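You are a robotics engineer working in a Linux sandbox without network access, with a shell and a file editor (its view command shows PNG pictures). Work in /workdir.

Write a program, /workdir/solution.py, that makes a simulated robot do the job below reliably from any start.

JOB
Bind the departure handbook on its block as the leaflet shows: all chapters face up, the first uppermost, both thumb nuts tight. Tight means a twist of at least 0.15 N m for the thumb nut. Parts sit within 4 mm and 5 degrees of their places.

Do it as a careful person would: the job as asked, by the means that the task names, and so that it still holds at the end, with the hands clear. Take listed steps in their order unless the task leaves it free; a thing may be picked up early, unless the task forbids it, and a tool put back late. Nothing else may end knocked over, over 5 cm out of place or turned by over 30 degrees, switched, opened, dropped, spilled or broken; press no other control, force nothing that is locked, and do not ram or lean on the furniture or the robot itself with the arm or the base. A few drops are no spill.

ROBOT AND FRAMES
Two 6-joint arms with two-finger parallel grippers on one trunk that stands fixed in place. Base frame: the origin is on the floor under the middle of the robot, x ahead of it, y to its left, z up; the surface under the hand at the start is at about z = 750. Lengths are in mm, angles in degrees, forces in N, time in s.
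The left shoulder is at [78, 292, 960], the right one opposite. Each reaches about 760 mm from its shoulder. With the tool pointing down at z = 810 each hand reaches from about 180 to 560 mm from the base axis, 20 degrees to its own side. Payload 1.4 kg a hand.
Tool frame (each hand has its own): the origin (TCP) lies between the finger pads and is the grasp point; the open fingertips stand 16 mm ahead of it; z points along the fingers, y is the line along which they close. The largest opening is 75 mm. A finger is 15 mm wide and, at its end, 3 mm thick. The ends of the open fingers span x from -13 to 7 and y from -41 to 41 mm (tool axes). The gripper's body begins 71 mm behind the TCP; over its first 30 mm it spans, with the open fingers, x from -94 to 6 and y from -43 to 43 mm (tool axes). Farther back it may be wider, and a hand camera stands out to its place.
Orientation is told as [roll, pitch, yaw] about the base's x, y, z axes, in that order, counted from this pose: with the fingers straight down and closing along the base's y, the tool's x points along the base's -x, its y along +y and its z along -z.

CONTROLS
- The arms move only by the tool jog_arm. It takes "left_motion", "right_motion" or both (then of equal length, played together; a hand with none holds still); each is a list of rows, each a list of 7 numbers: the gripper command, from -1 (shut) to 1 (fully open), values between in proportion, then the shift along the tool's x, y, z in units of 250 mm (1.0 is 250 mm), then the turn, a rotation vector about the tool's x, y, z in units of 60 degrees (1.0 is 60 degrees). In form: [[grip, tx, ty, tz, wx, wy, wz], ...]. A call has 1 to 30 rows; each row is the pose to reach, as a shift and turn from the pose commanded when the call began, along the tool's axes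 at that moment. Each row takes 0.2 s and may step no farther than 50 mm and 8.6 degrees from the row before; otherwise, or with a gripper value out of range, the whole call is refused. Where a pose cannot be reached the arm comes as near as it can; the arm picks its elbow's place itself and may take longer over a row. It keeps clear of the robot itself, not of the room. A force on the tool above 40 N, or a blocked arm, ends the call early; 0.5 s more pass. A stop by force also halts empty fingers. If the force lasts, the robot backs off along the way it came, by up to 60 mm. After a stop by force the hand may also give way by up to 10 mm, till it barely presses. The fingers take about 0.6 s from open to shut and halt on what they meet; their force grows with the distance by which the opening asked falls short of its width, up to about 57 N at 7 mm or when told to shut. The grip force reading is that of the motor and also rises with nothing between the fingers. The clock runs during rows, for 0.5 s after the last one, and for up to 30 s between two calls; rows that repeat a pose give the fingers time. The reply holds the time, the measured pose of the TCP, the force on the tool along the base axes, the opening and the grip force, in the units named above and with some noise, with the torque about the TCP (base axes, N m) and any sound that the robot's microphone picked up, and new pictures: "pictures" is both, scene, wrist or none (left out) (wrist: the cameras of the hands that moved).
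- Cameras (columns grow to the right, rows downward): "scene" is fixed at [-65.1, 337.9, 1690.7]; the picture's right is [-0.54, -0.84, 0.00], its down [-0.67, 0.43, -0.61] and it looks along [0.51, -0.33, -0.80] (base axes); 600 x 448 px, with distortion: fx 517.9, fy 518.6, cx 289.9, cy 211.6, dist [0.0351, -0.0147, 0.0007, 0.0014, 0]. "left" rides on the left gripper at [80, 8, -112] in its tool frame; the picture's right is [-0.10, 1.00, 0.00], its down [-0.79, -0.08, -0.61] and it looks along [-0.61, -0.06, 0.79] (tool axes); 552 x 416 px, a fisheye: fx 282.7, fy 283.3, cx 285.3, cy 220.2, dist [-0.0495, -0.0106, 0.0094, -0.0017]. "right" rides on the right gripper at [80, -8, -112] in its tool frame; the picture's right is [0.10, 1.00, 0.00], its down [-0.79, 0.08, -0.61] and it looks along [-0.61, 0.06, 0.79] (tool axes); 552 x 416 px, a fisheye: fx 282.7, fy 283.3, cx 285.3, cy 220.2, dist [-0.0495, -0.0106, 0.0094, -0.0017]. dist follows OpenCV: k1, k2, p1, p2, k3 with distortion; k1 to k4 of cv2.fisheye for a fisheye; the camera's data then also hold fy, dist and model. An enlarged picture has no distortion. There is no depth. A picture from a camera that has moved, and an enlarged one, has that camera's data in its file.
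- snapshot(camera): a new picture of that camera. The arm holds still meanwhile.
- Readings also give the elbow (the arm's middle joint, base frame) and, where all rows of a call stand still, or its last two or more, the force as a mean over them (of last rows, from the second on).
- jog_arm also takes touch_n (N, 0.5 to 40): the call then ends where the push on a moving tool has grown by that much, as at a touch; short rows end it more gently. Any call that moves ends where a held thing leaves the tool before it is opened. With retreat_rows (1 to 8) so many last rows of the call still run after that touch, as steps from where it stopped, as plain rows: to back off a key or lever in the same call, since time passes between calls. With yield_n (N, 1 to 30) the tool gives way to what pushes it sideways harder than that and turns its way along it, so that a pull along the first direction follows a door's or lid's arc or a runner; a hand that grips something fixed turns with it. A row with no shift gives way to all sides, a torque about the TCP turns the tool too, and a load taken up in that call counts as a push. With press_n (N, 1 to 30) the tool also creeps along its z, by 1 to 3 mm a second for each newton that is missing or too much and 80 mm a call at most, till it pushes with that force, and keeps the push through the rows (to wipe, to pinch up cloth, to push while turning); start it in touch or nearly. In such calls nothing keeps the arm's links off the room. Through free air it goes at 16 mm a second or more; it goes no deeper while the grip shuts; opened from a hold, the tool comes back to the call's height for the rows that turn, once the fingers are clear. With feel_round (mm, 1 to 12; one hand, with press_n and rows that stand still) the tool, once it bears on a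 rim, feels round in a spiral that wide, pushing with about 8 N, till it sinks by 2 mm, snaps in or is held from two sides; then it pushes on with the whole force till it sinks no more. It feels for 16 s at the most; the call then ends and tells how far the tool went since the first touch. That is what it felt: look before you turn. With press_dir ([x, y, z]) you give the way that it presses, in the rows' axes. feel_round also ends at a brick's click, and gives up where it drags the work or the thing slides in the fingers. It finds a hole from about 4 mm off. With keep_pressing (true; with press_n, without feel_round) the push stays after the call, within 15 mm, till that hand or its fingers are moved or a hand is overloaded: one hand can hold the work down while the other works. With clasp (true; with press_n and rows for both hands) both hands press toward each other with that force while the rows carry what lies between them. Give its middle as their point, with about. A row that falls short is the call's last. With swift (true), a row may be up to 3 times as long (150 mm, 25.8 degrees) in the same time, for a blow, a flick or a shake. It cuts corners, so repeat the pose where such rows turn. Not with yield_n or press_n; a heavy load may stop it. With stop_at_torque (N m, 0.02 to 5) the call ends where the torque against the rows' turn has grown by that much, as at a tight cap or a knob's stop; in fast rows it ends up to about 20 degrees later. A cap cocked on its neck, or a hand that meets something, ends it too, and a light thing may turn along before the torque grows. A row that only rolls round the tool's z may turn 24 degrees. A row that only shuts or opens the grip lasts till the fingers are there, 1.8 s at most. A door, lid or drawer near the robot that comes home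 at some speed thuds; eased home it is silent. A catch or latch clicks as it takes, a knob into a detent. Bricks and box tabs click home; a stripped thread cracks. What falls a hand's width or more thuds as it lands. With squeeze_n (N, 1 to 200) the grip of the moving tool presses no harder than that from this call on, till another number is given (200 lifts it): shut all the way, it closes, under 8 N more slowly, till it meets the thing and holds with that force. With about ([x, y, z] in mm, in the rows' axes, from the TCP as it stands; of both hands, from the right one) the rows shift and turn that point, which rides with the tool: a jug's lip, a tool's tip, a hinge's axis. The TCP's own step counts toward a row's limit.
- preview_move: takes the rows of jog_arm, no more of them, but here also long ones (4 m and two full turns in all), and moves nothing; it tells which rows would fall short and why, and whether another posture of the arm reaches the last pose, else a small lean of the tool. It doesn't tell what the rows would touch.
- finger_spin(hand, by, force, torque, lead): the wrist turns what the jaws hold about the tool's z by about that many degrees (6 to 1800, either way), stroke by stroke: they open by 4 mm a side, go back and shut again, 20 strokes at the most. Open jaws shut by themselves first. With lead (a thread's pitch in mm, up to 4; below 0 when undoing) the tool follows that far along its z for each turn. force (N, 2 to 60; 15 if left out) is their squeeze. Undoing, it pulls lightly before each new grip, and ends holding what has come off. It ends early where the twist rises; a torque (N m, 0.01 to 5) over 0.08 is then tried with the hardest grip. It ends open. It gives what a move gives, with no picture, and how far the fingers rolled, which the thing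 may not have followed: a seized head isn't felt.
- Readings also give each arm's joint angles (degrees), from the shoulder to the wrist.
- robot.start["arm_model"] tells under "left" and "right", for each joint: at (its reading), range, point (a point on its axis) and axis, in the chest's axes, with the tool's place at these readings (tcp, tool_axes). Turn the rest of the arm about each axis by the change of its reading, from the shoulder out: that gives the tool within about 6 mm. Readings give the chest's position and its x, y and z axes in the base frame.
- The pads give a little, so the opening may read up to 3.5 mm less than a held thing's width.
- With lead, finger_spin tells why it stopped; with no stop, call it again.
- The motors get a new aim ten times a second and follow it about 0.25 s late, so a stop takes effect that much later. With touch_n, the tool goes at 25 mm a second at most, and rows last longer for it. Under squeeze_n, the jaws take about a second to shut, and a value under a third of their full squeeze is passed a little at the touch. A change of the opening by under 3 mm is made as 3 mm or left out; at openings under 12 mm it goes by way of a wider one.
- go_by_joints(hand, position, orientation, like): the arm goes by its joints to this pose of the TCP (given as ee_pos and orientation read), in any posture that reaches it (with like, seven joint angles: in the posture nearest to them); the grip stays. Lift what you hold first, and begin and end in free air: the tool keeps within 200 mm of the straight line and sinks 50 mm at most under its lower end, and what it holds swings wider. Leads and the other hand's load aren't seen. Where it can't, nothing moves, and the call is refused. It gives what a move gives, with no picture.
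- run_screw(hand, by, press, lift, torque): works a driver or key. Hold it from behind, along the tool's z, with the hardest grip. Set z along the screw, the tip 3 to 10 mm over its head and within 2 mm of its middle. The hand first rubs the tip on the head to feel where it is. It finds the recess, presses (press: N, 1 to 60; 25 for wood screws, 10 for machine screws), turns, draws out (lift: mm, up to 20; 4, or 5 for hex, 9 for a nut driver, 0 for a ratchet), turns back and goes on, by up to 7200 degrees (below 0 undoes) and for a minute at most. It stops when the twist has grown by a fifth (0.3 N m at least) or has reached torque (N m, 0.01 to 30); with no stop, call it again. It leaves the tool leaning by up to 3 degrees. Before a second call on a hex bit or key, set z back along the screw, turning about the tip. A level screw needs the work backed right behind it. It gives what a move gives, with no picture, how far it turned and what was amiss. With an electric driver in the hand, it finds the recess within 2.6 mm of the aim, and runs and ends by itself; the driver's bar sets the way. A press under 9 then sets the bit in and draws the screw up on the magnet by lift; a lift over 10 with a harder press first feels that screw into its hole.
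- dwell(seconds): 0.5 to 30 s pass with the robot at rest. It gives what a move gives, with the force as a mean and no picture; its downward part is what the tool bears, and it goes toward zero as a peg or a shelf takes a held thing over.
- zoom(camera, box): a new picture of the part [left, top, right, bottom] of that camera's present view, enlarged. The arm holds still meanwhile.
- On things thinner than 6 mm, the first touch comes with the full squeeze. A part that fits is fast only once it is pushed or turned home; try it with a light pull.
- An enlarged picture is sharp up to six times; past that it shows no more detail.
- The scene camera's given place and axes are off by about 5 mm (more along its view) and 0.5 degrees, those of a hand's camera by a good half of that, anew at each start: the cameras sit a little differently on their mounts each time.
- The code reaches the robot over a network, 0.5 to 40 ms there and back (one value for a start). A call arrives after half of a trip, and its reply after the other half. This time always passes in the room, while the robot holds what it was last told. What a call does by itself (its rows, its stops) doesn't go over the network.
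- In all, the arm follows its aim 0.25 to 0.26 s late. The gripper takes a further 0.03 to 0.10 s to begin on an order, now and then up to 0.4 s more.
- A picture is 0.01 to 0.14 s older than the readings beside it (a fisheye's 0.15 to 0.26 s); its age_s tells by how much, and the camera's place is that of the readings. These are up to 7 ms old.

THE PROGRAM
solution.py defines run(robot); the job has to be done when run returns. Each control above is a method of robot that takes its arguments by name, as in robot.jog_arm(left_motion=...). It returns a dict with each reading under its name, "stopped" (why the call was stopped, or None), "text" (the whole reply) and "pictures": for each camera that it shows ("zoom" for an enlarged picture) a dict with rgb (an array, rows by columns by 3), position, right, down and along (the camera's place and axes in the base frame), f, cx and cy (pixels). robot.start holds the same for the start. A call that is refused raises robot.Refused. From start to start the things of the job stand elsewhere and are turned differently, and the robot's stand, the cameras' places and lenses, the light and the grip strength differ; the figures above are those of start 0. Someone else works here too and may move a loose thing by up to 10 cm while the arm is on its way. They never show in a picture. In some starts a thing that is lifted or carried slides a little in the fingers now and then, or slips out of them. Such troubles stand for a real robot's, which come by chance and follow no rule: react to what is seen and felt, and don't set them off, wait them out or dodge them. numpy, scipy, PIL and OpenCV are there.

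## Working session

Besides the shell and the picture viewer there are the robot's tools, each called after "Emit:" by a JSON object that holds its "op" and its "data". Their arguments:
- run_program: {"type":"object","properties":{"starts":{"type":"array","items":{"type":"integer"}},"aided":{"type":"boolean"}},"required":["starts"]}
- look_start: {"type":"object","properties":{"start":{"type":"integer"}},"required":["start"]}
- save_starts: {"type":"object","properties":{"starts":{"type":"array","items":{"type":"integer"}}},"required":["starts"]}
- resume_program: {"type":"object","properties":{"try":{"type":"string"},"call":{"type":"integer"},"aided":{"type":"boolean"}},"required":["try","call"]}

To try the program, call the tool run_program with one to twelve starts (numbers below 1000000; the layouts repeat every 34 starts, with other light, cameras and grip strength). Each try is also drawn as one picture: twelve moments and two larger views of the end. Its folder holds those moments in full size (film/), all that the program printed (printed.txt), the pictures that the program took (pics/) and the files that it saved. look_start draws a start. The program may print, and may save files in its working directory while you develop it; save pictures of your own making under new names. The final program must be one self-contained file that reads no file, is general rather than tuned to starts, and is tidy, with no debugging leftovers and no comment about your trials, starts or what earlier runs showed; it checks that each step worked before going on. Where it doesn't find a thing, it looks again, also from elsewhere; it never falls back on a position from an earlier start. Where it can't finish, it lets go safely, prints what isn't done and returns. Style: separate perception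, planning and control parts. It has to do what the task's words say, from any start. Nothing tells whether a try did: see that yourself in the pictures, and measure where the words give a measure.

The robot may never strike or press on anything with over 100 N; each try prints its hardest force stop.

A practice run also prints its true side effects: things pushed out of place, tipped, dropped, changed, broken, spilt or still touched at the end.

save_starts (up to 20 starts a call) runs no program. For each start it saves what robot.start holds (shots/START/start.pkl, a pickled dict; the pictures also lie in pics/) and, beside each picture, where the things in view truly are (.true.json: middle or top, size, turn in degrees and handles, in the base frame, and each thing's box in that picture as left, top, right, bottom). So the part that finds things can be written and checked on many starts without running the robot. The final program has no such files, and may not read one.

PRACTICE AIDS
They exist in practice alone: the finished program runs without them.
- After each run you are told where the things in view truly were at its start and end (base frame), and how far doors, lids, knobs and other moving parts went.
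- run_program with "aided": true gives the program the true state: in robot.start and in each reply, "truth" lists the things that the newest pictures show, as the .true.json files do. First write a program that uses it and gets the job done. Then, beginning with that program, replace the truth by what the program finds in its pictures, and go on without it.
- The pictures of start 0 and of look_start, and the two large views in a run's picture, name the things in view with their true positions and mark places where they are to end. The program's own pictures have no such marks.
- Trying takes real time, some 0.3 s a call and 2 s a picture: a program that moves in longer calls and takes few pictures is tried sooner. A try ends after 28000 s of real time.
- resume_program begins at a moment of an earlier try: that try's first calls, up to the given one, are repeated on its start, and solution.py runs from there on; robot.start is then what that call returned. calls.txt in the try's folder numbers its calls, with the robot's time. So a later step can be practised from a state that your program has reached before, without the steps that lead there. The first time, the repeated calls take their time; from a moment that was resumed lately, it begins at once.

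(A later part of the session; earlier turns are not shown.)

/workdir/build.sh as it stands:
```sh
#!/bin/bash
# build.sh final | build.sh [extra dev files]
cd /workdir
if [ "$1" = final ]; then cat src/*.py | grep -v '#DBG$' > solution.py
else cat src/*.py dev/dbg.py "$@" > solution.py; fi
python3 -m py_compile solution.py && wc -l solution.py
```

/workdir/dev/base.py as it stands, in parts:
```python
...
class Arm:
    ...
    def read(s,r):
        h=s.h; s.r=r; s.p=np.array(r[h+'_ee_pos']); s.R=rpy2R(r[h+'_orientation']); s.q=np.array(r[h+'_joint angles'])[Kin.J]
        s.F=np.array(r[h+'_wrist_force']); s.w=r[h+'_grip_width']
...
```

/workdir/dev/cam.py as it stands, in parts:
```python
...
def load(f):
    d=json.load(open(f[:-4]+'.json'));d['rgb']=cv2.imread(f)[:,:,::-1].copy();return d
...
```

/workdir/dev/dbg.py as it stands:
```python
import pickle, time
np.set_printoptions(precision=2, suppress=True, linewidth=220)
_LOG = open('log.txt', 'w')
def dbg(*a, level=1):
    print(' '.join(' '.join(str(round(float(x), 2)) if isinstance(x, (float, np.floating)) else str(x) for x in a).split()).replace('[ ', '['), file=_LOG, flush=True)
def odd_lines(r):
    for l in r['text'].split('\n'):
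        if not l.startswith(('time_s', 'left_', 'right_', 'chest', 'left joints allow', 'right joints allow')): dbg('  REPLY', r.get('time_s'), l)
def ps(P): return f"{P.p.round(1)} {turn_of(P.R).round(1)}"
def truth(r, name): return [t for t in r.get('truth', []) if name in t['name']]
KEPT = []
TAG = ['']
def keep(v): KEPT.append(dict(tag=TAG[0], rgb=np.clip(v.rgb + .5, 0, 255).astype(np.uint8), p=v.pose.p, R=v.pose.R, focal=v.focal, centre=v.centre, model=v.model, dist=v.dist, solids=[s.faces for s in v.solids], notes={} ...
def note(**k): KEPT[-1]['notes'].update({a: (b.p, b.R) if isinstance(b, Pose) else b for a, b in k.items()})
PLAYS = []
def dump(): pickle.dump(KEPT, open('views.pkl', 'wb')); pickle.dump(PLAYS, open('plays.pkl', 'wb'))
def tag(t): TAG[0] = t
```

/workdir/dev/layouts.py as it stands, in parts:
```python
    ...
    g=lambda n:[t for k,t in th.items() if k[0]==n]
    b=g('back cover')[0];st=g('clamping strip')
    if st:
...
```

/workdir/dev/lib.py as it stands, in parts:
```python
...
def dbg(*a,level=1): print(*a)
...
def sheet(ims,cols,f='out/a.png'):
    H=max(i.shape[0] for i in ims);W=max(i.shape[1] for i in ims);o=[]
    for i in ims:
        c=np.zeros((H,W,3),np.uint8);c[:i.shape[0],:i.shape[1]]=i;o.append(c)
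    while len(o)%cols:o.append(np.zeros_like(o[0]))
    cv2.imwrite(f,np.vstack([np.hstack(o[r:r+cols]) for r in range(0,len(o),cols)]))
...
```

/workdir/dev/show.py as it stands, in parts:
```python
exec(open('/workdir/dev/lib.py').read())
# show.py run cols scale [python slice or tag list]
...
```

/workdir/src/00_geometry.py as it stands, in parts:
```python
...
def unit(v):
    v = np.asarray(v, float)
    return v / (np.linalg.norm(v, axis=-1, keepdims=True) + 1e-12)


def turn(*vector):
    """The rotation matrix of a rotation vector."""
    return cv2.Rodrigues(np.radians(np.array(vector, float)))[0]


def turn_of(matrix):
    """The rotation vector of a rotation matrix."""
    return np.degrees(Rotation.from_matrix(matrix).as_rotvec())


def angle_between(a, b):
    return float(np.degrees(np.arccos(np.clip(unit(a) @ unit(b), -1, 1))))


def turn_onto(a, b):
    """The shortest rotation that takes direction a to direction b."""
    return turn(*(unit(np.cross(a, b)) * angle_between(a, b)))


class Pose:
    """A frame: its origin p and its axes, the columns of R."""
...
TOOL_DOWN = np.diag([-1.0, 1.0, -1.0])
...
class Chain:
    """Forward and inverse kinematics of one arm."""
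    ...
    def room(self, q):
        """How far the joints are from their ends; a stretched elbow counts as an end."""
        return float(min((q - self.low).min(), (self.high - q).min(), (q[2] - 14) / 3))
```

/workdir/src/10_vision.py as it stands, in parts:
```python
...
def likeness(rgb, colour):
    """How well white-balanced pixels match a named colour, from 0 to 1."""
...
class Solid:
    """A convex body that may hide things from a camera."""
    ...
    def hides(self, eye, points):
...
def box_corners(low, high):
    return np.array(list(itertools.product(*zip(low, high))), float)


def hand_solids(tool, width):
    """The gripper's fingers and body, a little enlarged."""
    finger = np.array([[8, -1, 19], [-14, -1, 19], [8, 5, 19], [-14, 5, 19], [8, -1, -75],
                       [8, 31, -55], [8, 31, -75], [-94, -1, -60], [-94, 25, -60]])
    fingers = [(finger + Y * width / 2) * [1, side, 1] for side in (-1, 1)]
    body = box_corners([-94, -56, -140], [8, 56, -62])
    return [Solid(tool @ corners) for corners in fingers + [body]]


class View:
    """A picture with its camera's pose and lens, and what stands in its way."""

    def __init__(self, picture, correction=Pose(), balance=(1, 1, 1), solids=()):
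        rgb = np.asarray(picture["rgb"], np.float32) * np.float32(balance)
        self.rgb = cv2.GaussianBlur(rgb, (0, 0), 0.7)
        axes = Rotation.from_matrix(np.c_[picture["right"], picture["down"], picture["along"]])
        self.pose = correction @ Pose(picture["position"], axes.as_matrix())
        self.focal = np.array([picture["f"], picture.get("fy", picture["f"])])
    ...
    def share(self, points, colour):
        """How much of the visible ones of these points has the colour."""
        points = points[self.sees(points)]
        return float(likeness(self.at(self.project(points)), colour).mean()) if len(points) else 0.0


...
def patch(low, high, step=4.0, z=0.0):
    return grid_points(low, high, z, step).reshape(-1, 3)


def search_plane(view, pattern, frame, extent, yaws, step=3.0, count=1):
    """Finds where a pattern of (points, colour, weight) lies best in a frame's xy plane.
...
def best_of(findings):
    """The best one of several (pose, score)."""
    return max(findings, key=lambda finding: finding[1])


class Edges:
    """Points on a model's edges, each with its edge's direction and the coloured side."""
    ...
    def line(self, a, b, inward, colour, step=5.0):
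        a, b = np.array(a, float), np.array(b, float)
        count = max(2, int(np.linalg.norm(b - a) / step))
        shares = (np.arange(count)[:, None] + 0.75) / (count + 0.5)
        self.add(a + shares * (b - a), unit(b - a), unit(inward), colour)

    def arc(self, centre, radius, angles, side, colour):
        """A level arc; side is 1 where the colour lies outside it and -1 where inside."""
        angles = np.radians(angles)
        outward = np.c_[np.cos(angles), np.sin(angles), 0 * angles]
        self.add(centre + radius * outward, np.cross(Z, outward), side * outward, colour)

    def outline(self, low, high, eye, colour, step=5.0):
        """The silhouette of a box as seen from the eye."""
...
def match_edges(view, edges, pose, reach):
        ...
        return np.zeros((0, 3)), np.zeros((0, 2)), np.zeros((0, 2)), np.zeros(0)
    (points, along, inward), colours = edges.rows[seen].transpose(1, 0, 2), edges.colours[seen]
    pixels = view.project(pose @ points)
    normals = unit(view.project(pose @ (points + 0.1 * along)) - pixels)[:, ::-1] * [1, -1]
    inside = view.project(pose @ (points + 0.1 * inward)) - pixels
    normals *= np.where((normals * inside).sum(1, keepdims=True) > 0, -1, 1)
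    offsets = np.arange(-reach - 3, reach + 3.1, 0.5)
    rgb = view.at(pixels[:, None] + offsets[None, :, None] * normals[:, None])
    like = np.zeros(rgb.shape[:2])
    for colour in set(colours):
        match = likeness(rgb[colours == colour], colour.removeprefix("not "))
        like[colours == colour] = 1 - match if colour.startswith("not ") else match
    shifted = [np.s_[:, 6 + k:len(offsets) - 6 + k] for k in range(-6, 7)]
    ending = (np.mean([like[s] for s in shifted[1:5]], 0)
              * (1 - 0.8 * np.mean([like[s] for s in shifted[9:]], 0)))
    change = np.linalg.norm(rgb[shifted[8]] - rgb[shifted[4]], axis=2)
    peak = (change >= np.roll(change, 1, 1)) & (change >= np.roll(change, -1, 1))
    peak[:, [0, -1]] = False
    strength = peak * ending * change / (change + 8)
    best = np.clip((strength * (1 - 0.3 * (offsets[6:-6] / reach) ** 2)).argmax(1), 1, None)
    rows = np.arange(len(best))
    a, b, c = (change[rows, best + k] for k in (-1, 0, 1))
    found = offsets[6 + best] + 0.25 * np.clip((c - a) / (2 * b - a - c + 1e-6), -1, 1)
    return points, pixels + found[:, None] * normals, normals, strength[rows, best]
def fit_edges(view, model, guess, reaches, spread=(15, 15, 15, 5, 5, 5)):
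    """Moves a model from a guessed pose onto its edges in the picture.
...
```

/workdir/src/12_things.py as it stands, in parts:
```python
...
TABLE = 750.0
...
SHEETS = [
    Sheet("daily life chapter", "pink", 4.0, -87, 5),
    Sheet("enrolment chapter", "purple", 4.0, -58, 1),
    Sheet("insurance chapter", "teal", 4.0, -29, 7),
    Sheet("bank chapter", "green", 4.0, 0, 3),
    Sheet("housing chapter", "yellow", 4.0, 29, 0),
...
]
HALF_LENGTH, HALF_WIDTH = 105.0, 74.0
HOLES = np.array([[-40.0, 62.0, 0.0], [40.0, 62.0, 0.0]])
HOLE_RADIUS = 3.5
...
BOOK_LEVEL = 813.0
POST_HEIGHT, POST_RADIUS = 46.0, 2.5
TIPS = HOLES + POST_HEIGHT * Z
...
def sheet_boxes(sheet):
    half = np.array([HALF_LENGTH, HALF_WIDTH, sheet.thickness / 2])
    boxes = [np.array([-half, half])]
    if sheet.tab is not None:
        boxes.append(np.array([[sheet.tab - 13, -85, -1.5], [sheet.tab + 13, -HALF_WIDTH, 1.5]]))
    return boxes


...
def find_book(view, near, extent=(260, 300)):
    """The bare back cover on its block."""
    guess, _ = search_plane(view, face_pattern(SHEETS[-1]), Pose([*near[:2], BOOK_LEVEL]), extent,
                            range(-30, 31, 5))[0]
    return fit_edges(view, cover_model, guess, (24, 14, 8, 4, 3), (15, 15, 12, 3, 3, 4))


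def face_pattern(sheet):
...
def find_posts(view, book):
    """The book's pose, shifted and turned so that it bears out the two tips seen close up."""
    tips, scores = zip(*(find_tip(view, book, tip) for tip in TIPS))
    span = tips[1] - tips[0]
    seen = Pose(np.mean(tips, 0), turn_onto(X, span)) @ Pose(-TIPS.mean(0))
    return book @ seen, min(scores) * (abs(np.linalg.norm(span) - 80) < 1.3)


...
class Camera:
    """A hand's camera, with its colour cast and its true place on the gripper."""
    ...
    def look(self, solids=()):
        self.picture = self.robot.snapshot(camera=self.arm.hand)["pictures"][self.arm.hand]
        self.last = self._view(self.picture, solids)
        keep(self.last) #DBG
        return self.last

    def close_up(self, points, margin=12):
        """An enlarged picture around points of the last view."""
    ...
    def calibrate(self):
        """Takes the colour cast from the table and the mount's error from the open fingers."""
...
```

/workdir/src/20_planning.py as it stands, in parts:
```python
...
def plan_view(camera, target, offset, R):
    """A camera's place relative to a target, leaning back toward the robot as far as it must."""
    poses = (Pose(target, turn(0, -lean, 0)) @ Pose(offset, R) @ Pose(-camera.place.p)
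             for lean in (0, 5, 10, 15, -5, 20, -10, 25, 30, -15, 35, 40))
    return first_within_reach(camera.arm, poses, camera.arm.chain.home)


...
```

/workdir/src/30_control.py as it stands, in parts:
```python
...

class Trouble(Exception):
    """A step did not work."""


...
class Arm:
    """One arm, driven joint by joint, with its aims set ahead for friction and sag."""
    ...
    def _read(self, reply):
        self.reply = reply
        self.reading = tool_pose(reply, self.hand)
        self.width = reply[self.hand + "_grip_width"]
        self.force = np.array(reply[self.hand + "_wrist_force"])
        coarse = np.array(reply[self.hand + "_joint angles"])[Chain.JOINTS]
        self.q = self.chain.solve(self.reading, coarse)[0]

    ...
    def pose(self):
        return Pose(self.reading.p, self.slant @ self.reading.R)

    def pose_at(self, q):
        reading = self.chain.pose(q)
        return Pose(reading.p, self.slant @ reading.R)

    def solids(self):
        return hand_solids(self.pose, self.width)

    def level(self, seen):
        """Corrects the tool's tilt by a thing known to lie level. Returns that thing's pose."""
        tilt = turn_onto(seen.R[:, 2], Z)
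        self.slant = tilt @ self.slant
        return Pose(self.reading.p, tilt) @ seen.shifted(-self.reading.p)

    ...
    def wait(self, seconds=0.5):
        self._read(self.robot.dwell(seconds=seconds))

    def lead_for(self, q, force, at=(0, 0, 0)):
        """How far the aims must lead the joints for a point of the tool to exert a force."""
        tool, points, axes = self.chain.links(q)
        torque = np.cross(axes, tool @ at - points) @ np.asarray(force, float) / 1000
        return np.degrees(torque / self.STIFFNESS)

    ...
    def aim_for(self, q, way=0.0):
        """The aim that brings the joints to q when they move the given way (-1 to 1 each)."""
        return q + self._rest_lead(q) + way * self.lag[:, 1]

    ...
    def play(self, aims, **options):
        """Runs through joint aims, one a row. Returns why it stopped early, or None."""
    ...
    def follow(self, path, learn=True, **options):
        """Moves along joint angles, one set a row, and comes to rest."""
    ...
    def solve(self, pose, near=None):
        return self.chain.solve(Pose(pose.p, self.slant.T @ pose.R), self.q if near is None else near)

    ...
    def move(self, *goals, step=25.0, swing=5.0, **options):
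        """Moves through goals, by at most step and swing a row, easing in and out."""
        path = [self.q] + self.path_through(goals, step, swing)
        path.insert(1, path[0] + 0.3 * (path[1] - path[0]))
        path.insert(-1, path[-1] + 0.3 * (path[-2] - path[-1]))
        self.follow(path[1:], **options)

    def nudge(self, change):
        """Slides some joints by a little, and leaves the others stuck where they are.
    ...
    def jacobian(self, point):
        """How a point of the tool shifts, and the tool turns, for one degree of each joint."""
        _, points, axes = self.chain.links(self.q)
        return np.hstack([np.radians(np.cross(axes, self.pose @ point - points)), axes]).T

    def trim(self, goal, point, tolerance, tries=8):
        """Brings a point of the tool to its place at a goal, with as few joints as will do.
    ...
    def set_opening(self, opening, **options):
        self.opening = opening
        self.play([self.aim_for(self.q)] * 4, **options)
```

View /workdir/out/a.png

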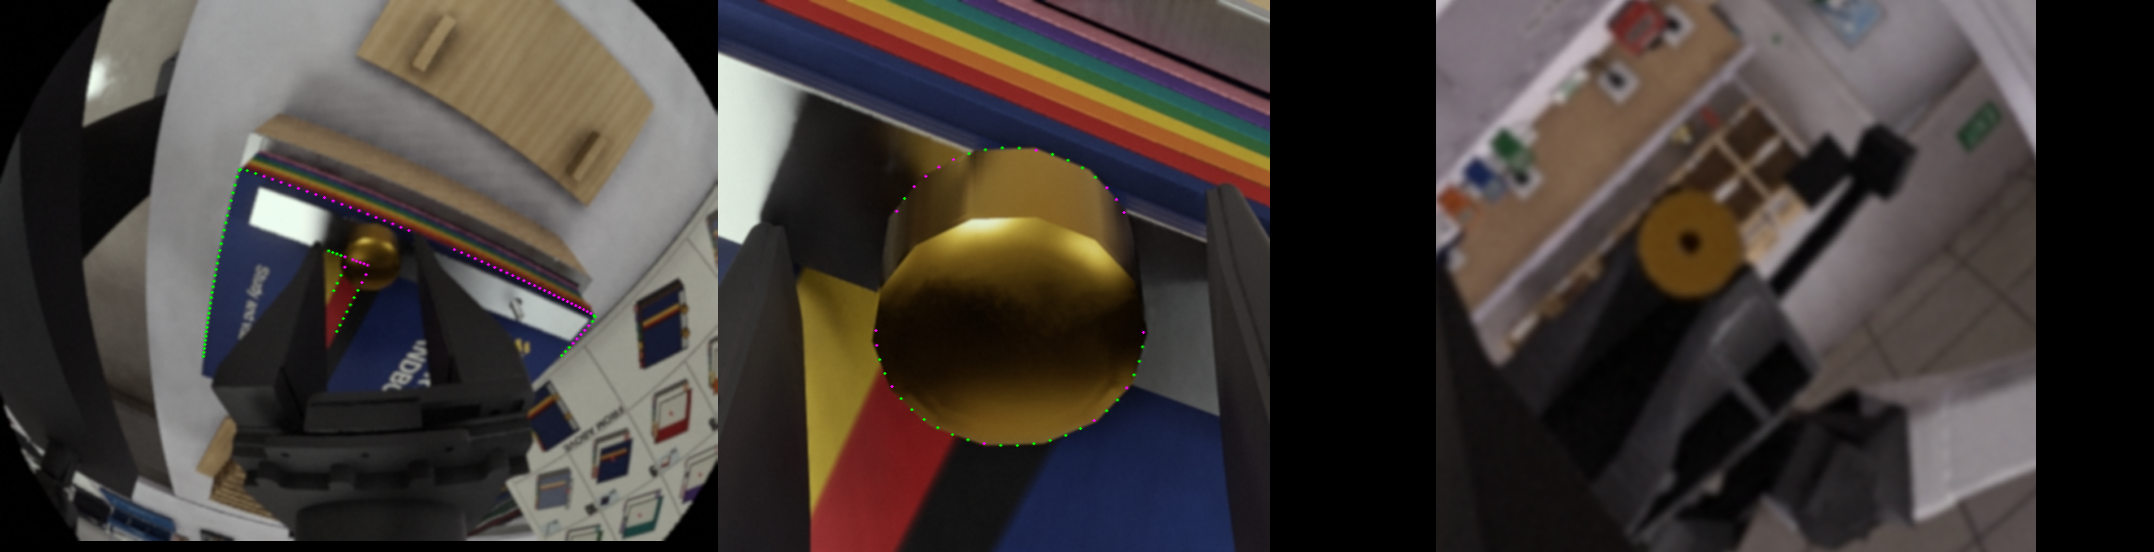

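```bash
cd /workdir && cat > src/14_fasteners.py <<'E'
def front_model(eye):
    """The front cover's outline and the band printed across it."""
    edges, face = Edges(), SHEETS[-1].thickness / 2
    edges.outline(*sheet_boxes(SHEETS[-1])[0], eye, "navy", 4.0)
    for x, side, colour in ((-57.6, 1, "yellow"), (-45.6, -1, "yellow"), (-34.9, -1, "red")):
        edges.line((x, -72, face), (x, 50, face), side * X, colour)
    edges.line((-57, 51.5, face), (-46, 51.5, face), -Y, "yellow", 2.0)
    edges.line((-45, 51.5, face), (-35, 51.5, face), -Y, "red", 2.0)
    return edges


# The board's frame lies in the middle of its top, the strip's in its middle; x runs along them.
BOARD_HALF, BOARD_LEVEL = np.array([100.0, 55.0]), 758.0
STRIP_HALF = np.array([95.0, 9.0, 2.0])
STRIP_ON_RAILS = Pose([0, -25, 14])
NUT_RADIUS, NUT_HEIGHT = 12.0, 14.0


def board_model(eye):
    edges = Edges()
    edges.outline((*-BOARD_HALF, TABLE - BOARD_LEVEL), (*BOARD_HALF, 0), eye, "wood")
    return edges


def find_board(view, near, extent=(220, 220)):
    around = patch(-BOARD_HALF - 15, BOARD_HALF + 15, 3)
    inside = (np.abs(around[:, :2]) < BOARD_HALF).all(1)
    pattern = [(around[inside], "wood", 1.0), (around[~inside], "wood", -0.8)]
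    guess, _ = search_plane(view, pattern, Pose([*near[:2], BOARD_LEVEL]), extent, range(-85, 91, 5), 4)[0]
    return fit_edges(view, board_model, guess, (16, 10, 6, 3), (10, 10, 6, 0.7, 0.7, 4))


def strip_model(eye):
    edges = Edges()
    for side in (-1, 1):
        edges.line(STRIP_HALF * (-1, side, 1), STRIP_HALF * (1, side, 1), -side * Y, "grey", 4.0)
    for hole in HOLES * X:
        near = np.degrees(np.arctan2(*(eye - hole)[1::-1]))
        edges.arc(hole + STRIP_HALF * Z, HOLE_RADIUS, near + np.arange(-60, 61, 15), 1, "grey")
    return edges


def nut_model(eye):
    """A nut's silhouette and the near rim of its top; its frame lies in its middle."""
    edges, top = Edges(), np.sign(eye[2]) * NUT_HEIGHT / 2 * Z
    near = np.degrees(np.arctan2(eye[1], eye[0]))
    flank = np.degrees(np.arccos(min(1, NUT_RADIUS / np.hypot(eye[0], eye[1] + 1e-6))))
    angles = np.arange(-176.25, 180, 7.5)
    facing = near + angles[np.abs(angles) < flank - 20]
    edges.arc(top, NUT_RADIUS, near + angles[np.abs(angles) >= flank], -1, "brass")
    edges.arc(-top, NUT_RADIUS, facing, -1, "brass")
    edges.arc(top, NUT_RADIUS, facing, -1, "any")
    return edges


def spot_nuts(view, frame, extent):
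    """Round brass spots in a frame's plane."""
    around = patch((-22, -22), (22, 22), 2)
    radius = np.linalg.norm(around, axis=1)
    pattern = [(around[radius < NUT_RADIUS], "brass", 1.0),
               (around[(radius > NUT_RADIUS + 3) & (radius < 22)], "brass", -1.0)]
    spots = search_plane(view, pattern, frame, extent, [0], 2, 4)
    dbg("spots", [(spot.p.round(), round(score, 2)) for spot, score in spots]) #DBG
    return [spot for spot, score in spots if score > 0.35]


def find_nut(view, guess, spread):
    """A nut seen close up, which stands level or leans any way."""
    tilts = [np.eye(3)] + [turn(0, 0, a) @ turn(35, 0, 0) for a in range(0, 360, 60)]
    fits = [fit_edges(view, nut_model, Pose(guess.p, tilt), (24, 16, 8, 5), (spread,) * 3 + (15, 15, 1))
            for tilt in tilts]
    return best_of(fits)


E
python3 - <<'E'
s=open('/workdir/src/10_vision.py').read()
old=s[s.index("    like = np.zeros(rgb.shape[:2])"):s.index("    change = np.linalg.norm(rgb[shifted[8]]")]
new='''    like = np.zeros(rgb.shape[:2])
    for colour in set(colours) - {"any"}:
        like[colours == colour] = likeness(rgb[colours == colour], colour)
    shifted = [np.s_[:, 6 + k:len(offsets) - 6 + k] for k in range(-6, 7)]
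    ending = (np.mean([like[s] for s in shifted[1:5]], 0)
              * (1 - 0.8 * np.mean([like[s] for s in shifted[9:]], 0)))
    ending[colours == "any"] = 0.6
'''
s=s.replace(old,new)
old=s[s.index("def hand_solids"):s.index("class View")]
new='''def hand_parts(width):
    """The corners of the gripper's fingers and body, a little enlarged (tool axes)."""
    finger = np.array([[8, -1, 19], [-14, -1, 19], [8, 5, 19], [-14, 5, 19], [8, -1, -75],
                       [8, 31, -55], [8, 31, -75], [-94, -1, -60], [-94, 25, -60]])
    fingers = [(finger + Y * width / 2) * [1, side, 1] for side in (-1, 1)]
    return fingers + [box_corners([-94, -56, -140], [8, 56, -62])]


'''
s=s.replace(old,new)
open('/workdir/src/10_vision.py','w').write(s)
s=open('/workdir/src/30_control.py').read()
s=s.replace("return hand_solids(self.pose, self.width)","return [Solid(self.pose @ corners) for corners in hand_parts(self.width)]")
open('/workdir/src/30_control.py','w').write(s)
E
cat > src/22_planning.py <<'E'
TRAVEL_LEVEL = 912.0
STRIP_GRASP = Pose([0, 0, 10], turn(0, -8, 0) @ TOOL_DOWN)
NUT_IN_HAND = np.array([-1.0, 0.0, 11.0])
NUT_OPENING = 40.0


def pointing_down(position, yaw):
    return Pose(position, turn(0, 0, yaw) @ TOOL_DOWN)


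def heading(tool):
    return Pose(R=tool.R @ TOOL_DOWN).yaw


def wrist_range(arm, position):
    """The least and the greatest heading of a tool that points down."""
    out = position - arm.chain.points[0]
    bearing = np.degrees(np.arctan2(out[1], out[0]))
    return bearing - 115, bearing + 115


def leaning(arm, pose, most=32.0):
    """The joint angles for a pose, with the tool leaning outward as little as its reach demands."""
    axis = np.cross(unit((pose.p - arm.chain.points[0]) * (1, 1, 0)), Z)
    near = np.r_[0, 30, 90, 50, 90, np.clip(heading(pose), -100, 100)]
    found, low, high, lean = None, 0.0, most, 0.0
    while high - low > 0.3:
        q, miss = arm.solve(Pose(pose.p, turn(*(axis * lean)) @ pose.R), near)
        if miss < 1 and arm.chain.room(q) > 3:
            found, high = q, lean
        else:
            low = lean
        lean = (low + high) / 2
    if found is None:
        raise Trouble(f"the {arm.hand} arm does not reach {pose.p.round()}")
    return found


def plan_travel(arm, goal):
    """Up, across and down to a pose of the tool, as joint angles."""
    def column(pose):
        rise = max(0.0, TRAVEL_LEVEL - pose.p[2])
        return [leaning(arm, pose.shifted(z * Z)) for z in np.linspace(0, rise, int(rise / 40) + 2)]

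    return column(arm.pose)[1:] + column(goal)[::-1]


def book_boxes(book):
    """The block with the full stack, and the posts with their nuts, as (frame, low, high)."""
    return [(book, (-114, -85, TABLE - BOOK_LEVEL), (114, 82, 0)),
            (book, (-HALF_LENGTH, -85, 0), (HALF_LENGTH, HALF_WIDTH, 35)),
            (book, (-52, 50, 35), (52, 74, 50))]


def board_boxes(board):
    rails = [(board, (x - 4, -45, 0), (x + 4, -5, 12)) for x in (-64, 64)]
    return rails + [(board, (*-BOARD_HALF, -50), (*BOARD_HALF, 0))]


def hand_clearance(tool, opening, boxes, enough=10.0):
    """The sum of the gaps between the hand and each box, where wider than enough counts no more."""
    parts = hand_parts(opening) + [box_corners((62, -12, -140), (105, 28, -100))]
    points = tool @ np.vstack([np.linspace(a, b, 8) for corners in parts
                               for a, b in itertools.combinations(corners, 2)])
    total = 0.0
    for frame, low, high in boxes:
        local = frame.inv @ points
        total += min(enough, np.maximum(low - local, local - high).max(1).min())
    return total


def plan_nut_grasp(arm, nut, boxes):
    """The tool's pose around a nut: upright, clear of the boxes, and closing across its axis."""
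    options = []
    for yaw in np.linspace(*wrist_range(arm, nut.p), 39):
        try:
            R = arm.pose_at(leaning(arm, pointing_down(nut.p + 20 * Z, yaw))).R
        except Trouble:
            continue
        tool = Pose(nut.p, R) @ Pose(-NUT_IN_HAND)
        askew = abs(angle_between(R[:, 1], nut.R[:, 2]) - 90)
        score = hand_clearance(tool, NUT_OPENING, boxes) - 0.8 * max(askew - 2, 0)
        options.append((tool, score - 0.4 * angle_between(R[:, 2], -Z) - 0.01 * abs(yaw - 50)))
    if not options:
        raise Trouble("a thumb nut lies out of reach")
    return best_of(options)[0]


def plan_stroke(arm, position, most):
    """Joint angles that turn the tool clockwise on the spot, as far as it need not lean by more."""
    least, greatest = wrist_range(arm, position)
    stroke = []
    for yaw in np.linspace(greatest, least, 21):
        try:
            stroke.append(leaning(arm, pointing_down(position, yaw) @ Pose(-NUT_IN_HAND * X), most))
        except Trouble:
            break
    return stroke


E
cat > /tmp/a.py <<'E'
exec(open('dev/lib.py').read());sys.path.insert(0,'dev');from layouts import LAY
st=pickle.load(open('shots/3/start.pkl','rb'))
A=Arm.__new__(Arm);A.chain=Chain(st,'left');A.slant=np.eye(3);A.hand='left';A.q=A.chain.home
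for s,l in enumerate(LAY):
    book=Pose([*l['book'][:2],813]);board=Pose([*l['board'][:2],758],turn(0,0,l['board'][2]));o=[]
    for c,loc,tilt in l['nuts']:
        out=np.r_[loc-np.clip(loc,-BOARD_HALF,BOARD_HALF),0];R=turn(*(unit(np.cross(Z,board.R@out))*tilt)) if tilt else np.eye(3)
        nut=Pose(c,R);boxes=book_boxes(book)+board_boxes(board);t=time.time()
        T=plan_nut_grasp(A,nut,boxes)
        o.append(f"{loc} t{tilt} yaw {heading(T):.0f} lean {angle_between(T.R[:,2],-Z):.0f} askew {abs(angle_between(T.R[:,1],R[:,2])-90):.0f} gaps {[round(hand_clearance(T,40,[b])) for b in boxes]} {time.time()-t:.1f}s".replace('10,','.').replace('10]','.]'))
    print(s,' | '.join(o))
for p in ((368,131),(368,331),(548,181),(548,281)):
    print(p,[(len(k),k[0][5].round(),k[-1][5].round()) for k in (plan_stroke(A,np.r_[p,867],m) for m in (2,10))])
E
python3 /tmp/a.py | sed 's/np.float64//g'
```

```text
0 [40, 48] t0 yaw 53 lean 0 askew 0 gaps [. . . . . -1] 0.6s | [91, 36] t0 yaw 122 lean 0 askew 0 gaps [. . . . . -1] 2.7s
1 [61, 45] t0 yaw 52 lean 0 askew 0 gaps [. . . . . -1] 0.5s | [85, 99] t0 yaw 116 lean 0 askew 0 gaps [. . . . . .] 1.9s
2 [-133, -54] t0 yaw 4 lean 0 askew 0 gaps [. . . . . .] 0.2s | [. -91] t0 yaw 79 lean 0 askew 0 gaps [. . 5, . . .] 0.1s
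3 [-86, 73] t0 yaw 88 lean 0 askew 0 gaps [. . . . . 8] 0.2s | [59, 83] t0 yaw 70 lean 0 askew 0 gaps [. . . . . .] 0.2s
4 [4, 42] t0 yaw 50 lean 0 askew 0 gaps [. . . . . -1] 0.2s | [-100, 60] t35 yaw 92 lean 0 askew 2 gaps [. . . . . -3] 0.2s
5 [109, 38] t27 yaw 2 lean 0 askew 1 gaps [. . . . . 1] 0.2s | [2, 29] t0 yaw 53 lean 0 askew 0 gaps [. . . . . -1] 0.1s
6 [-85, 16] t0 yaw 92 lean 0 askew 0 gaps [. . . . . -1] 0.1s | [85, 54] t0 yaw 68 lean 0 askew 0 gaps [. . . . . -1] 1.1s
7 [-89, 75] t0 yaw 83 lean 0 askew 0 gaps [. . . . . .] 0.2s | [0, 89] t0 yaw 48 lean 0 askew 0 gaps [. . . . . .] 0.2s
8 [64, 105] t0 yaw 52 lean 0 askew 0 gaps [. . . . . .] 0.2s | [-45, 40] t0 yaw 49 lean 0 askew 0 gaps [. . . . . -1] 0.2s
9 [-42, 75] t0 yaw 90 lean 0 askew 0 gaps [. . . . . .] 0.2s | [-102, -69] t0 yaw 58 lean 0 askew 0 gaps [8, . . 3, . 3] 0.2s
10 [80, 36] t0 yaw 48 lean 0 askew 0 gaps [. . . . . -1] 0.2s | [-66, 54] t0 yaw 47 lean 0 askew 0 gaps [. . . . . -1] 0.1s
11 [-16, 61] t32 yaw 94 lean 0 askew 0 gaps [. . . . . -3] 0.1s | [45, -65] t23 yaw 60 lean 0 askew 13 gaps [. . . . . -4] 0.2s
12 [-77, 34] t0 yaw 52 lean 0 askew 0 gaps [. . . . . -1] 0.2s | [. 52] t0 yaw 53 lean 0 askew 0 gaps [. . . . . -1] 0.2s
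13 [37, 21] t0 yaw 81 lean 0 askew 0 gaps [. . . . . -1] 0.4s | [4, 76] t0 yaw 88 lean 0 askew 0 gaps [. . . . . .] 0.2s
14 [77, 48] t0 yaw 51 lean 0 askew 0 gaps [. . . . . -1] 0.2s | [114, -81] t0 yaw 114 lean 0 askew 0 gaps [. . . . . .] 0.6s
15 [32, -90] t0 yaw 75 lean 0 askew 0 gaps [. . 5, . . 9] 0.1s | [81, 16] t0 yaw 52 lean 0 askew 0 gaps [. . . . . -1] 0.2s
16 [-106, 28] t48 yaw -15 lean 0 askew 2 gaps [. . . 8, . -3] 0.2s | [-45, 59] t36 yaw 73 lean 0 askew 1 gaps [. . . . . -3] 0.2s
17 [-56, 52] t0 yaw 51 lean 0 askew 0 gaps [. . . . . -1] 0.2s | [7, -86] t0 yaw 99 lean 0 askew 0 gaps [. . 5, . . 6] 0.2s
18 [-107, 26] t28 yaw 31 lean 0 askew 2 gaps [. . . 7, . -4] 0.2s | [58, 13] t0 yaw 127 lean 2 askew 2 gaps [. . . . . -2] 2.1s
19 [34, 39] t0 yaw 50 lean 0 askew 0 gaps [. . . . . -1] 0.2s | [-78, 61] t36 yaw 97 lean 0 askew 1 gaps [. . . . . -3] 0.2s
20 [-50, 40] t0 yaw 52 lean 0 askew 0 gaps [. . . . . -1] 0.2s | [44, 63] t28 yaw 91 lean 0 askew 1 gaps [. . . . . -2] 0.2s
21 [-99, 30] t0 yaw 48 lean 0 askew 0 gaps [. . . . . -1] 0.1s | [74, 69] t0 yaw -98 lean 9 askew 8 gaps [. . . . . -3] 2.2s
22 [-105, 73] t0 yaw 96 lean 0 askew 0 gaps [. . . . . .] 0.2s | [-21, 41] t0 yaw 50 lean 0 askew 0 gaps [. . . . . -1] 0.2s
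23 [-75, 15] t0 yaw 96 lean 0 askew 0 gaps [. . . . . -1] 0.2s | [41, 55] t0 yaw 62 lean 0 askew 0 gaps [. . . . . -1] 0.7s
24 [-47, -98] t0 yaw 82 lean 0 askew 0 gaps [. . 5, . . .] 0.2s | [-93, 27] t0 yaw 42 lean 0 askew 0 gaps [. . . . . -1] 0.2s
25 [26, 50] t0 yaw 51 lean 0 askew 0 gaps [. . . . . -1] 0.1s | [114, 63] t0 yaw 49 lean 4 askew 3 gaps [. . . . . .] 1.1s
26 [58, -100] t0 yaw 66 lean 0 askew 0 gaps [. . 5, . . .] 0.2s | [71, 26] t0 yaw 90 lean 0 askew 0 gaps [. . . . . -1] 1.1s
27 [-50, 9] t0 yaw 50 lean 0 askew 0 gaps [. . . . . -1] 0.2s | [-73, -89] t0 yaw 84 lean 0 askew 0 gaps [. . . 9, . 7] 0.2s
28 [97, 23] t0 yaw 51 lean 0 askew 0 gaps [. . . . . -1] 0.2s | [-49, 23] t0 yaw 52 lean 0 askew 0 gaps [. . . . . -1] 0.2s
29 [113, -96] t0 yaw 84 lean 0 askew 0 gaps [. . . . . .] 0.9s | [-21, 52] t0 yaw 49 lean 0 askew 0 gaps [. . . . . -1] 0.2s
30 [-102, -71] t0 yaw 101 lean 0 askew 0 gaps [. . . 8, . -2] 0.2s | [60, -64] t26 yaw 91 lean 0 askew 0 gaps [. . . . . -4] 0.2s
31 [-56, -101] t0 yaw 85 lean 0 askew 0 gaps [. . 5, . . .] 0.2s | [-101, -87] t0 yaw 91 lean 0 askew 0 gaps [. . . . . .] 0.2s
32 [-101, -62] t31 yaw 21 lean 0 askew 14 gaps [. . . 7, . 7] 0.1s | [29, 63] t28 yaw 56 lean 5 askew 2 gaps [. . . . . -1] 1.2s
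33 [-8, 14] t0 yaw 52 lean 0 askew 0 gaps [. . . . . -1] 0.4s | [58, 63] t30 yaw -108 lean 5 askew 0 gaps [. . . . . -3] 2.1s
(368, 131) [(21, (108.0), (-108.0)), (21, (108.0), (-108.0))]
(368, 331) [(21, (107.0), (-107.0)), (21, (107.0), (-107.0))]
(548, 181) [(5, (110.0), (65.0)), (21, (110.0), (-110.0))]
(548, 281) [(6, (110.0), (53.0)), (21, (110.0), (-110.0))]
```

```bash
cd /workdir && python3 - <<'E'
s=open('src/22_planning.py').read()
s=s.replace("0.8 * max(askew - 2, 0)","1.5 * max(askew - 3, 0)")
s=s.replace('''        q, miss = arm.solve(Pose(pose.p, turn(*(axis * lean)) @ pose.R), near)
''','''        leant = Pose(pose @ NUT_IN_HAND, turn(*(axis * lean)) @ pose.R) @ Pose(-NUT_IN_HAND)
        q, miss = arm.solve(leant, near)
''')
s=s.replace('''            break
    return stroke
''','''            break
    if len(stroke) < 3:
        raise Trouble("a post stands too far off to turn a nut on it")
    return stroke[:-1:2] + stroke[-1:]
''')
open('src/22_planning.py','w').write(s)
s=open('src/30_control.py').read()
s=s.replace('''        self.force = np.array(reply[self.hand + "_wrist_force"])
''','''        self.force = np.array(reply[self.hand + "_wrist_force"])
        self.moment = np.array(reply[self.hand + "_moment"])
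''')
open('src/30_control.py','w').write(s)
E
cat > src/38_clamp.py <<'E'
class Clamper:
    """Puts on the clamping strip and the thumb nuts, with one hand and by that hand's camera."""

    # Where to look for loose parts, from the book's middle, and where to aim, from a post.
    LOOKOUTS = [(-50, 200), (40, 230), (-150, 200), (-50, 340), (-130, 40), (40, 60), (-90, -140)]
    AIMS = np.array([[0, 0, 0], [0, 0, 0], [0, 1.3, 0], [0, -1.3, 0], [1.3, 0, 0], [-1.3, 0, 0],
                     [1.7, 1.7, 0], [-1.7, -1.7, 0], [1.7, -1.7, 0], [-1.7, 1.7, 0]])
    TIGHT = 0.25      # N m, well above the 0.15 asked for
    CLUTCH = 16.0     # N; fingers that squeeze no harder slip on a nut before its thread suffers

    def __init__(self, eye, cover):
        self.eye, self.arm, self.cover = eye, eye.arm, cover
        self.book_in_cover = Pose([0, 0, SHEETS[-1].thickness / 2 - STACK])
        self.board = None
        self.solids = []

    @property
    def book(self):
        return self.cover @ self.book_in_cover

    def travel(self, goal):
        gently = dict(step=16, swing=4) if self.arm.opening == 0 else dict(step=35, swing=7)
        self.arm.move(*plan_travel(self.arm, goal), **gently)

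    def see_cover(self, held=()):
        """Measures where the book is; the corners of a held part tell what that hides."""
        strip = self.book @ STRIP_SEAT @ box_corners(-STRIP_HALF, STRIP_HALF)
        view = self.eye.look([Solid(strip)] + [Solid(self.arm.pose @ corners) for corners in held])
        cover, support = find_front(view, self.cover)
        note(S=cover) #DBG
        dbg(TAG[0], "cover", ps(cover), support) #DBG
        if support < 0.55:
            raise Trouble("the front cover is not seen")
        self.cover = cover

    def look_round(self):
        """Yields views of the table from one place after another."""
        for x, y in self.LOOKOUTS:
            q = plan_view(self.eye, self.book @ (x, y, -55), 300 * Z, TOOL_DOWN)
            self.travel(self.arm.pose_at(q))
            tag("round") #DBG
            view = self.eye.look([Solid(frame @ box_corners(*box)) for frame, *box in book_boxes(self.book)])
            board, support = find_board(view, self.book @ (0, 230, 0))
            dbg("board", ps(board), support) #DBG
            if support > 0.55:
                self.board = board
            yield view

    def grip(self, tool, widths, name):
        arm = self.arm
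        arm.move(tool, step=8)
        arm.trim(tool, NUT_IN_HAND, (1.5, 1.5, 1.3, 0.7, 0.7, 1.5), 4)
        arm.set_opening(0, squeeze_n=200)
        dbg("shut", arm.width, ps(tool.inv @ arm.pose)) #DBG
        if not widths[0] < arm.width < widths[1]:
            raise Trouble(f"the fingers missed the {name}")

    def let_go(self, opening=NUT_OPENING):
        self.arm.set_opening(opening)
        self.arm.move(leaning(self.arm, self.arm.pose.shifted(35 * Z)), step=10)

    def lower_onto(self, seat, measure, corners, spots, press):
        """Lowers a held part onto the posts.

        measure() gives the pose of its lower face in the hand, seat is that face's pose on the
        tips (book's frame), and spots are the holes in it.
        """
        arm = self.arm
        for aim in self.AIMS:
            held = measure()
            rate = arm.jacobian(held.p)[:3, SHOULDER]
            slope = rate / rate[2]
            for attempt in range(8):
                tag("align") #DBG
                goal = (self.book @ seat).shifted(aim + 3.5 * slope) @ held.inv
                if np.linalg.norm(goal.p - arm.pose.p) > 7:
                    arm.move(goal.shifted(2 * slope), step=8)
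                else:
                    arm.trim(goal, held.p, (0.4, 0.4, 1.6, 1.2, 1.2, 0.5 if len(spots) > 1 else 4), 2)
                self.see_cover([held @ corners])
                off = arm.pose @ held @ spots - self.book @ seat @ spots
                miss = np.linalg.norm(off - off[:, 2:] * slope - aim, axis=1).max()
                dbg("  off", off.ravel(), "miss", miss) #DBG
                if 0.8 < off[:, 2].min() < 8 and miss < 0.7 + 0.05 * attempt:
                    break
            dip = -(off[:, 2].mean() + 8) / rate[2] + arm.lead_for(arm.q, -press * Z, held.p)[SHOULDER]
            arm.follow(np.linspace(arm.q, arm.q + dip * np.eye(6)[SHOULDER], 8)[1:], learn=False)
            tag("down") #DBG
            self.see_cover([held @ corners])
            height = (arm.pose @ held.p - self.book @ seat.p)[2]
            dbg("DOWN", aim, arm.pose @ held.p - self.book @ seat.p, arm.force) #DBG
            if height < -4.5:
                return
            arm.nudge(np.eye(6)[SHOULDER] * (4 - height) / rate[2])
        raise Trouble("it does not go onto the post")

    # ---- the clamping strip ----

    def take_strip(self):
        """Returns the strip's pose in the hand."""
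        arm, eye = self.arm, self.eye
        arm.opening = NUT_OPENING
        for view in self.look_round():
            if self.board:
                strip, support = best_of(fit_edges(view, strip_model, self.board @ Pose(R=turn(0, 0, a)) @ STRIP_ON_RAILS @ Pose(R=turn(0, 0, a)), (10, 6, 3), (5, 5, 2, 0.5, 0.5, 3)) for a in (0, 180))
                dbg("strip", ps(strip), support) #DBG
                if support > 0.6:
                    break
        else:
            raise Trouble("the clamping strip is not found")
        self.travel((strip @ STRIP_GRASP).shifted(35 * Z))
        tag("strip") #DBG
        strip, support = fit_edges(eye.look(), strip_model, strip, (16, 10, 6, 3), (5, 5, 3, 0.5, 0.5, 2))
        note(S=strip) #DBG
        dbg("strip", ps(strip), support) #DBG
        if support < 0.6:
            raise Trouble("the clamping strip is not where it was seen")
        self.grip(strip @ STRIP_GRASP, (14, 20), "clamping strip")
        held = arm.pose.inv @ strip
        return Pose(held.p * (1, 0, 1), STRIP_GRASP.R.T)

    def put_on_strip(self):
        arm, eye = self.arm, self.eye
        held = self.take_strip()
        corners, face = box_corners(-STRIP_HALF - 1, STRIP_HALF + 1), Pose(-STRIP_HALF * Z)
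        seat = Pose(TIPS.mean(0))
        self.travel((self.book @ seat @ held.inv).shifted((0, 62, 16)))
        tag("beside") #DBG
        self.see_cover([held @ corners])
        self.cover = arm.level(self.cover)
        self.see_cover([held @ corners])
        book, score = find_posts(eye.close_up(self.book @ TIPS, 24), self.book)
        note(book=book) #DBG
        dbg("posts", ps(self.cover.inv @ book), score, turn_of(arm.slant)) #DBG
        if score > 0.7:
            self.book_in_cover = self.cover.inv @ book
        arm.move((self.book @ seat @ held.inv).shifted(12 * Z), step=12)
        self.see_cover([held @ corners])

        def measure():
            nonlocal held
            view = eye.close_up(arm.pose @ held @ (HOLES * X), 24)
            seen, support = fit_edges(view, strip_model, arm.pose @ held, (24, 12, 6, 3), (4, 2, 3, 0.5, 1.5, 2))
            note(S=seen) #DBG
            dbg("held", ps(arm.pose.inv @ seen @ STRIP_GRASP), support) #DBG
            if support < 0.6:
                raise Trouble("the clamping strip is not seen in the hand")
            held = arm.pose.inv @ seen
            return held @ face

        self.lower_onto(seat, measure, face.inv @ corners, HOLES * X, 0.5)
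        self.let_go(34)
        tag("after") #DBG
        self.see_cover()

    # ---- the thumb nuts ----

    def find_loose_nut(self):
        for view in self.look_round():
            frame = Pose([*(view.pose.p[:2] + (50, 0)), TABLE + 11])
            for spot in spot_nuts(view, frame, (170, 200)):
                nut, support = find_nut(self.eye.close_up(spot.p, 40), spot, 4.0)
                note(S=nut) #DBG
                dbg("nut", ps(nut), support) #DBG
                if support > 0.5:
                    return nut
        raise Trouble("no loose thumb nut is found")

    def take_nut(self, nut):
        """Picks up a nut. Returns whether it sits square in the fingers."""
        arm, eye = self.arm, self.eye
        arm.opening = NUT_OPENING
        boxes = book_boxes(self.book) + (board_boxes(self.board) if self.board else [])
        tool = plan_nut_grasp(arm, nut, boxes)
        self.travel(tool.shifted(30 * Z))
        tag("nut") #DBG
        spots = spot_nuts(eye.look(), Pose(nut.p), (16, 16))
        if not spots:
            raise Trouble("the thumb nut is not where it was seen")
        seen, support = find_nut(eye.close_up(spots[0].p, 50), spots[0], 3.0)
        note(S=seen) #DBG
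        dbg("nut", ps(seen), support, "yaw", heading(tool), "lean", angle_between(tool.R[:, 2], -Z)) #DBG
        if support < 0.4:
            raise Trouble("the thumb nut is not seen well")
        self.grip(tool.shifted(seen.p - nut.p), (21, 27), "thumb nut")
        return angle_between(seen.R[:, 2], Z) < 12 and angle_between(tool.R[:, 2], -Z) < 1.5

    def see_held_nut(self):
        """The held nut's pose in the tool's frame."""
        arm = self.arm
        guess = Pose(arm.pose @ NUT_IN_HAND)
        nut, support = find_nut(self.eye.close_up(guess.p, 52), guess, 3.0)
        note(S=nut) #DBG
        dbg("held", ps(arm.pose.inv @ nut @ Pose(R=nut.R.T @ turn_onto(Z, nut.R[:, 2]) @ turn(0, 0, heading(arm.pose)) @ TOOL_DOWN)), support) #DBG
        if support < 0.4:
            raise Trouble("the thumb nut is not seen in the hand")
        return arm.pose.inv @ nut

    def set_nut_down(self):
        """Lets the held nut settle flat on a free spot of the board. Returns its pose there."""
        arm = self.arm
        spots = self.board @ patch((-70, 24), (70, 24), 10, NUT_HEIGHT / 2)
        view = self.overview
        taken = [view.share(spot + patch((-30, -30), (30, 30), 3), "brass") for spot in spots]
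        spot = spots[np.argmin(1000 * np.array(taken) + 0.02 * np.abs(spots[:, 0] - 400))]
        place = Pose(spot, arm.pose.R) @ Pose(-NUT_IN_HAND)
        self.travel(place.shifted(25 * Z))
        tag("setdown") #DBG
        self.eye.look()
        held = self.see_held_nut()
        axis = (arm.pose @ held).R[:, 2]
        depth = NUT_RADIUS * np.hypot(*axis[:2]) + NUT_HEIGHT / 2 * (abs(axis[2]) - 1)
        arm.move(Pose(spot + (depth + 1) * Z, arm.pose.R) @ Pose(-held.p), step=6)
        self.let_go()
        return Pose(spot)

    def fetch_nut(self):
        nut = self.find_loose_nut()
        self.overview = self.eye.last
        for _ in range(3):
            if self.take_nut(nut):
                return
            nut = self.set_nut_down()
        raise Trouble("the thumb nut does not come to sit square in the fingers")

    def put_on_nut(self, tip):
        arm = self.arm
        self.fetch_nut()
        yaw = wrist_range(arm, self.book @ tip)[1] - 4
        corners = box_corners((-13, -13, -1), (13, 13, NUT_HEIGHT + 1))
        face = Pose(NUT_IN_HAND + NUT_HEIGHT / 2 * Z, TOOL_DOWN)
        self.travel(pointing_down(self.book @ tip + 34 * Z, yaw))
        tag("hover") #DBG
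        self.see_cover([face @ corners])
        self.cover = arm.level(self.cover)
        self.see_cover([face @ corners])

        def measure():
            held = self.see_held_nut()
            if angle_between(held.R[:, 2], -Z) > 6:
                raise Trouble("the thumb nut has turned in the fingers")
            return Pose(held @ (-NUT_HEIGHT / 2 * Z), TOOL_DOWN)

        self.lower_onto(Pose(tip, turn(0, 0, yaw - self.book.yaw)), measure, corners, np.zeros((1, 3)), 4.0)

    def screw_down(self, tip):
        """Turns the nut stroke by stroke till it is tight; the hand holds it on the post at first."""
        arm, position = self.arm, self.book @ tip + 10 * Z
        upright, leant = plan_stroke(arm, position, 2), plan_stroke(arm, position, 10)
        stroke, turned, frictions = upright, 0.0, [0.09]
        arm.play([arm.aim], squeeze_n=self.CLUTCH)
        while turned < 10 * 360:
            arm.follow([(2 * arm.q + stroke[1]) / 3] + stroke[1:], learn=False, swift=True)
            turned += stroke[0][5] - stroke[-1][5]
            twist = arm.moment[2] - np.mean(frictions)
            dbg("stroke", round(turned), twist, arm.width, arm.pose.p - position, arm.moment, round(time.time()) % 10000, [(t["centre"], t["yaw"], t["tilt"]) for t in truth(arm.reply, "nut") if t["centre"][2] > 800]) #DBG
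            arm.set_opening(NUT_OPENING)
            arm.follow([(2 * arm.q + stroke[-2]) / 3] + stroke[-2::-1], swift=True)
            frictions.append(-arm.moment[2])
            if twist > 0.15 or turned > 7 * 360:
                if self.tighten(upright[1]) - np.mean(frictions) > self.TIGHT:
                    return
                arm.set_opening(NUT_OPENING)
                arm.move(stroke[0])
            arm.set_opening(0, squeeze_n=self.CLUTCH)
            if not 21 < arm.width < 27:
                raise Trouble("the thumb nut has left the post")
            stroke = upright if turned < 270 else leant
        raise Trouble("the thumb nut does not get tight")

    def tighten(self, toward):
        """Twists the nut on with the hardest grip. Returns the torque that the wrist then bears."""
        arm = self.arm
        arm.set_opening(0, squeeze_n=200)
        arm.move(toward, swing=4, learn=False)
        arm.wait()
        dbg("tighten", arm.moment, (arm.aim - arm.aim_for(arm.q)).round(1)) #DBG
        return arm.moment[2]

    def check_nut(self, tip):
        self.let_go()
        tag("seated") #DBG
        self.see_cover()
        seat = self.book @ Pose(tip + (STACK + 4 + NUT_HEIGHT / 2 - POST_HEIGHT) * Z)
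        nut, support = fit_edges(self.eye.close_up(seat.p, 46), nut_model, seat, (30, 16, 8, 5), (0.5, 0.5, 4, 2, 2, 1))
        note(S=nut) #DBG
        dbg("seated", ps(seat.inv @ nut), support) #DBG


E
python3 - <<'E'
s=open('/workdir/src/14_fasteners.py').read()
s=s.replace('''# The board's frame''','''def find_front(view, guess):
    """The front cover, which lies level near a guessed pose."""
    spread = (8, 8, 6, 1.2, 1.2, 2)
    found = fit_edges(view, front_model, guess, (16, 9, 5, 3), spread)
    if found[1] > 0.75:
        return found
    guess, _ = search_plane(view, face_pattern(SHEETS[-1]), guess, (120, 120), range(-30, 31, 4))[0]
    return best_of([found, fit_edges(view, front_model, guess, (24, 16, 9, 5, 3), spread)])


# The board's frame''')
s=s.replace('''NUT_RADIUS, NUT_HEIGHT = 12.0''','''STRIP_SEAT = Pose([0, 62, STACK + STRIP_HALF[2]])
NUT_RADIUS, NUT_HEIGHT = 12.0''')
open('/workdir/src/14_fasteners.py','w').write(s)
s=open('/workdir/src/12_things.py').read()
s=s.replace('''HALF_LENGTH, HALF_WIDTH =''','''STACK = sum(sheet.thickness for sheet in SHEETS)
HALF_LENGTH, HALF_WIDTH =''')
open('/workdir/src/12_things.py','w').write(s)
s=open('/workdir/src/30_control.py').read()
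s=s.replace('''class Trouble(Exception):''','''SHOULDER, WRIST = 1, 3    # the joints that lower a thing onto the posts


class Trouble(Exception):''').replace('''======

\nSHOULDER''','''======

SHOULDER''')
open('/workdir/src/30_control.py','w').write(s)
E
cat > dev/e12.py <<'E'
# nut pick test on a bare book: fetch each nut, measure it in the hand, put it on the back cover
def run(robot):
    try: go(robot)
    finally: dump()
def go(robot):
    L=Arm(robot,'left');E=Camera(robot,L)
    L.move(plan_view(E,(300,270,800),300*Z,turn(0,-5,0)@TOOL_DOWN));book,q=find_book(E.calibrate(),(460,170));book=L.level(book);dbg('book',ps(book),q,turn_of(L.slant))
    C=Clamper(E,book@Pose(29.5*Z));L.opening=40
    for k in range(2):
        try:
            C.fetch_nut()
            C.travel(pointing_down(book@(-60+70*k,0,60),80));tag('held');E.look();C.see_held_nut()
            L.move(pointing_down(book@(-60+70*k,0,24),80));C.let_go()
        except Trouble as e:print(e);dbg('TROUBLE',e);C.let_go()
E
./build.sh dev/e12.py
```

```text
1593 solution.py
```

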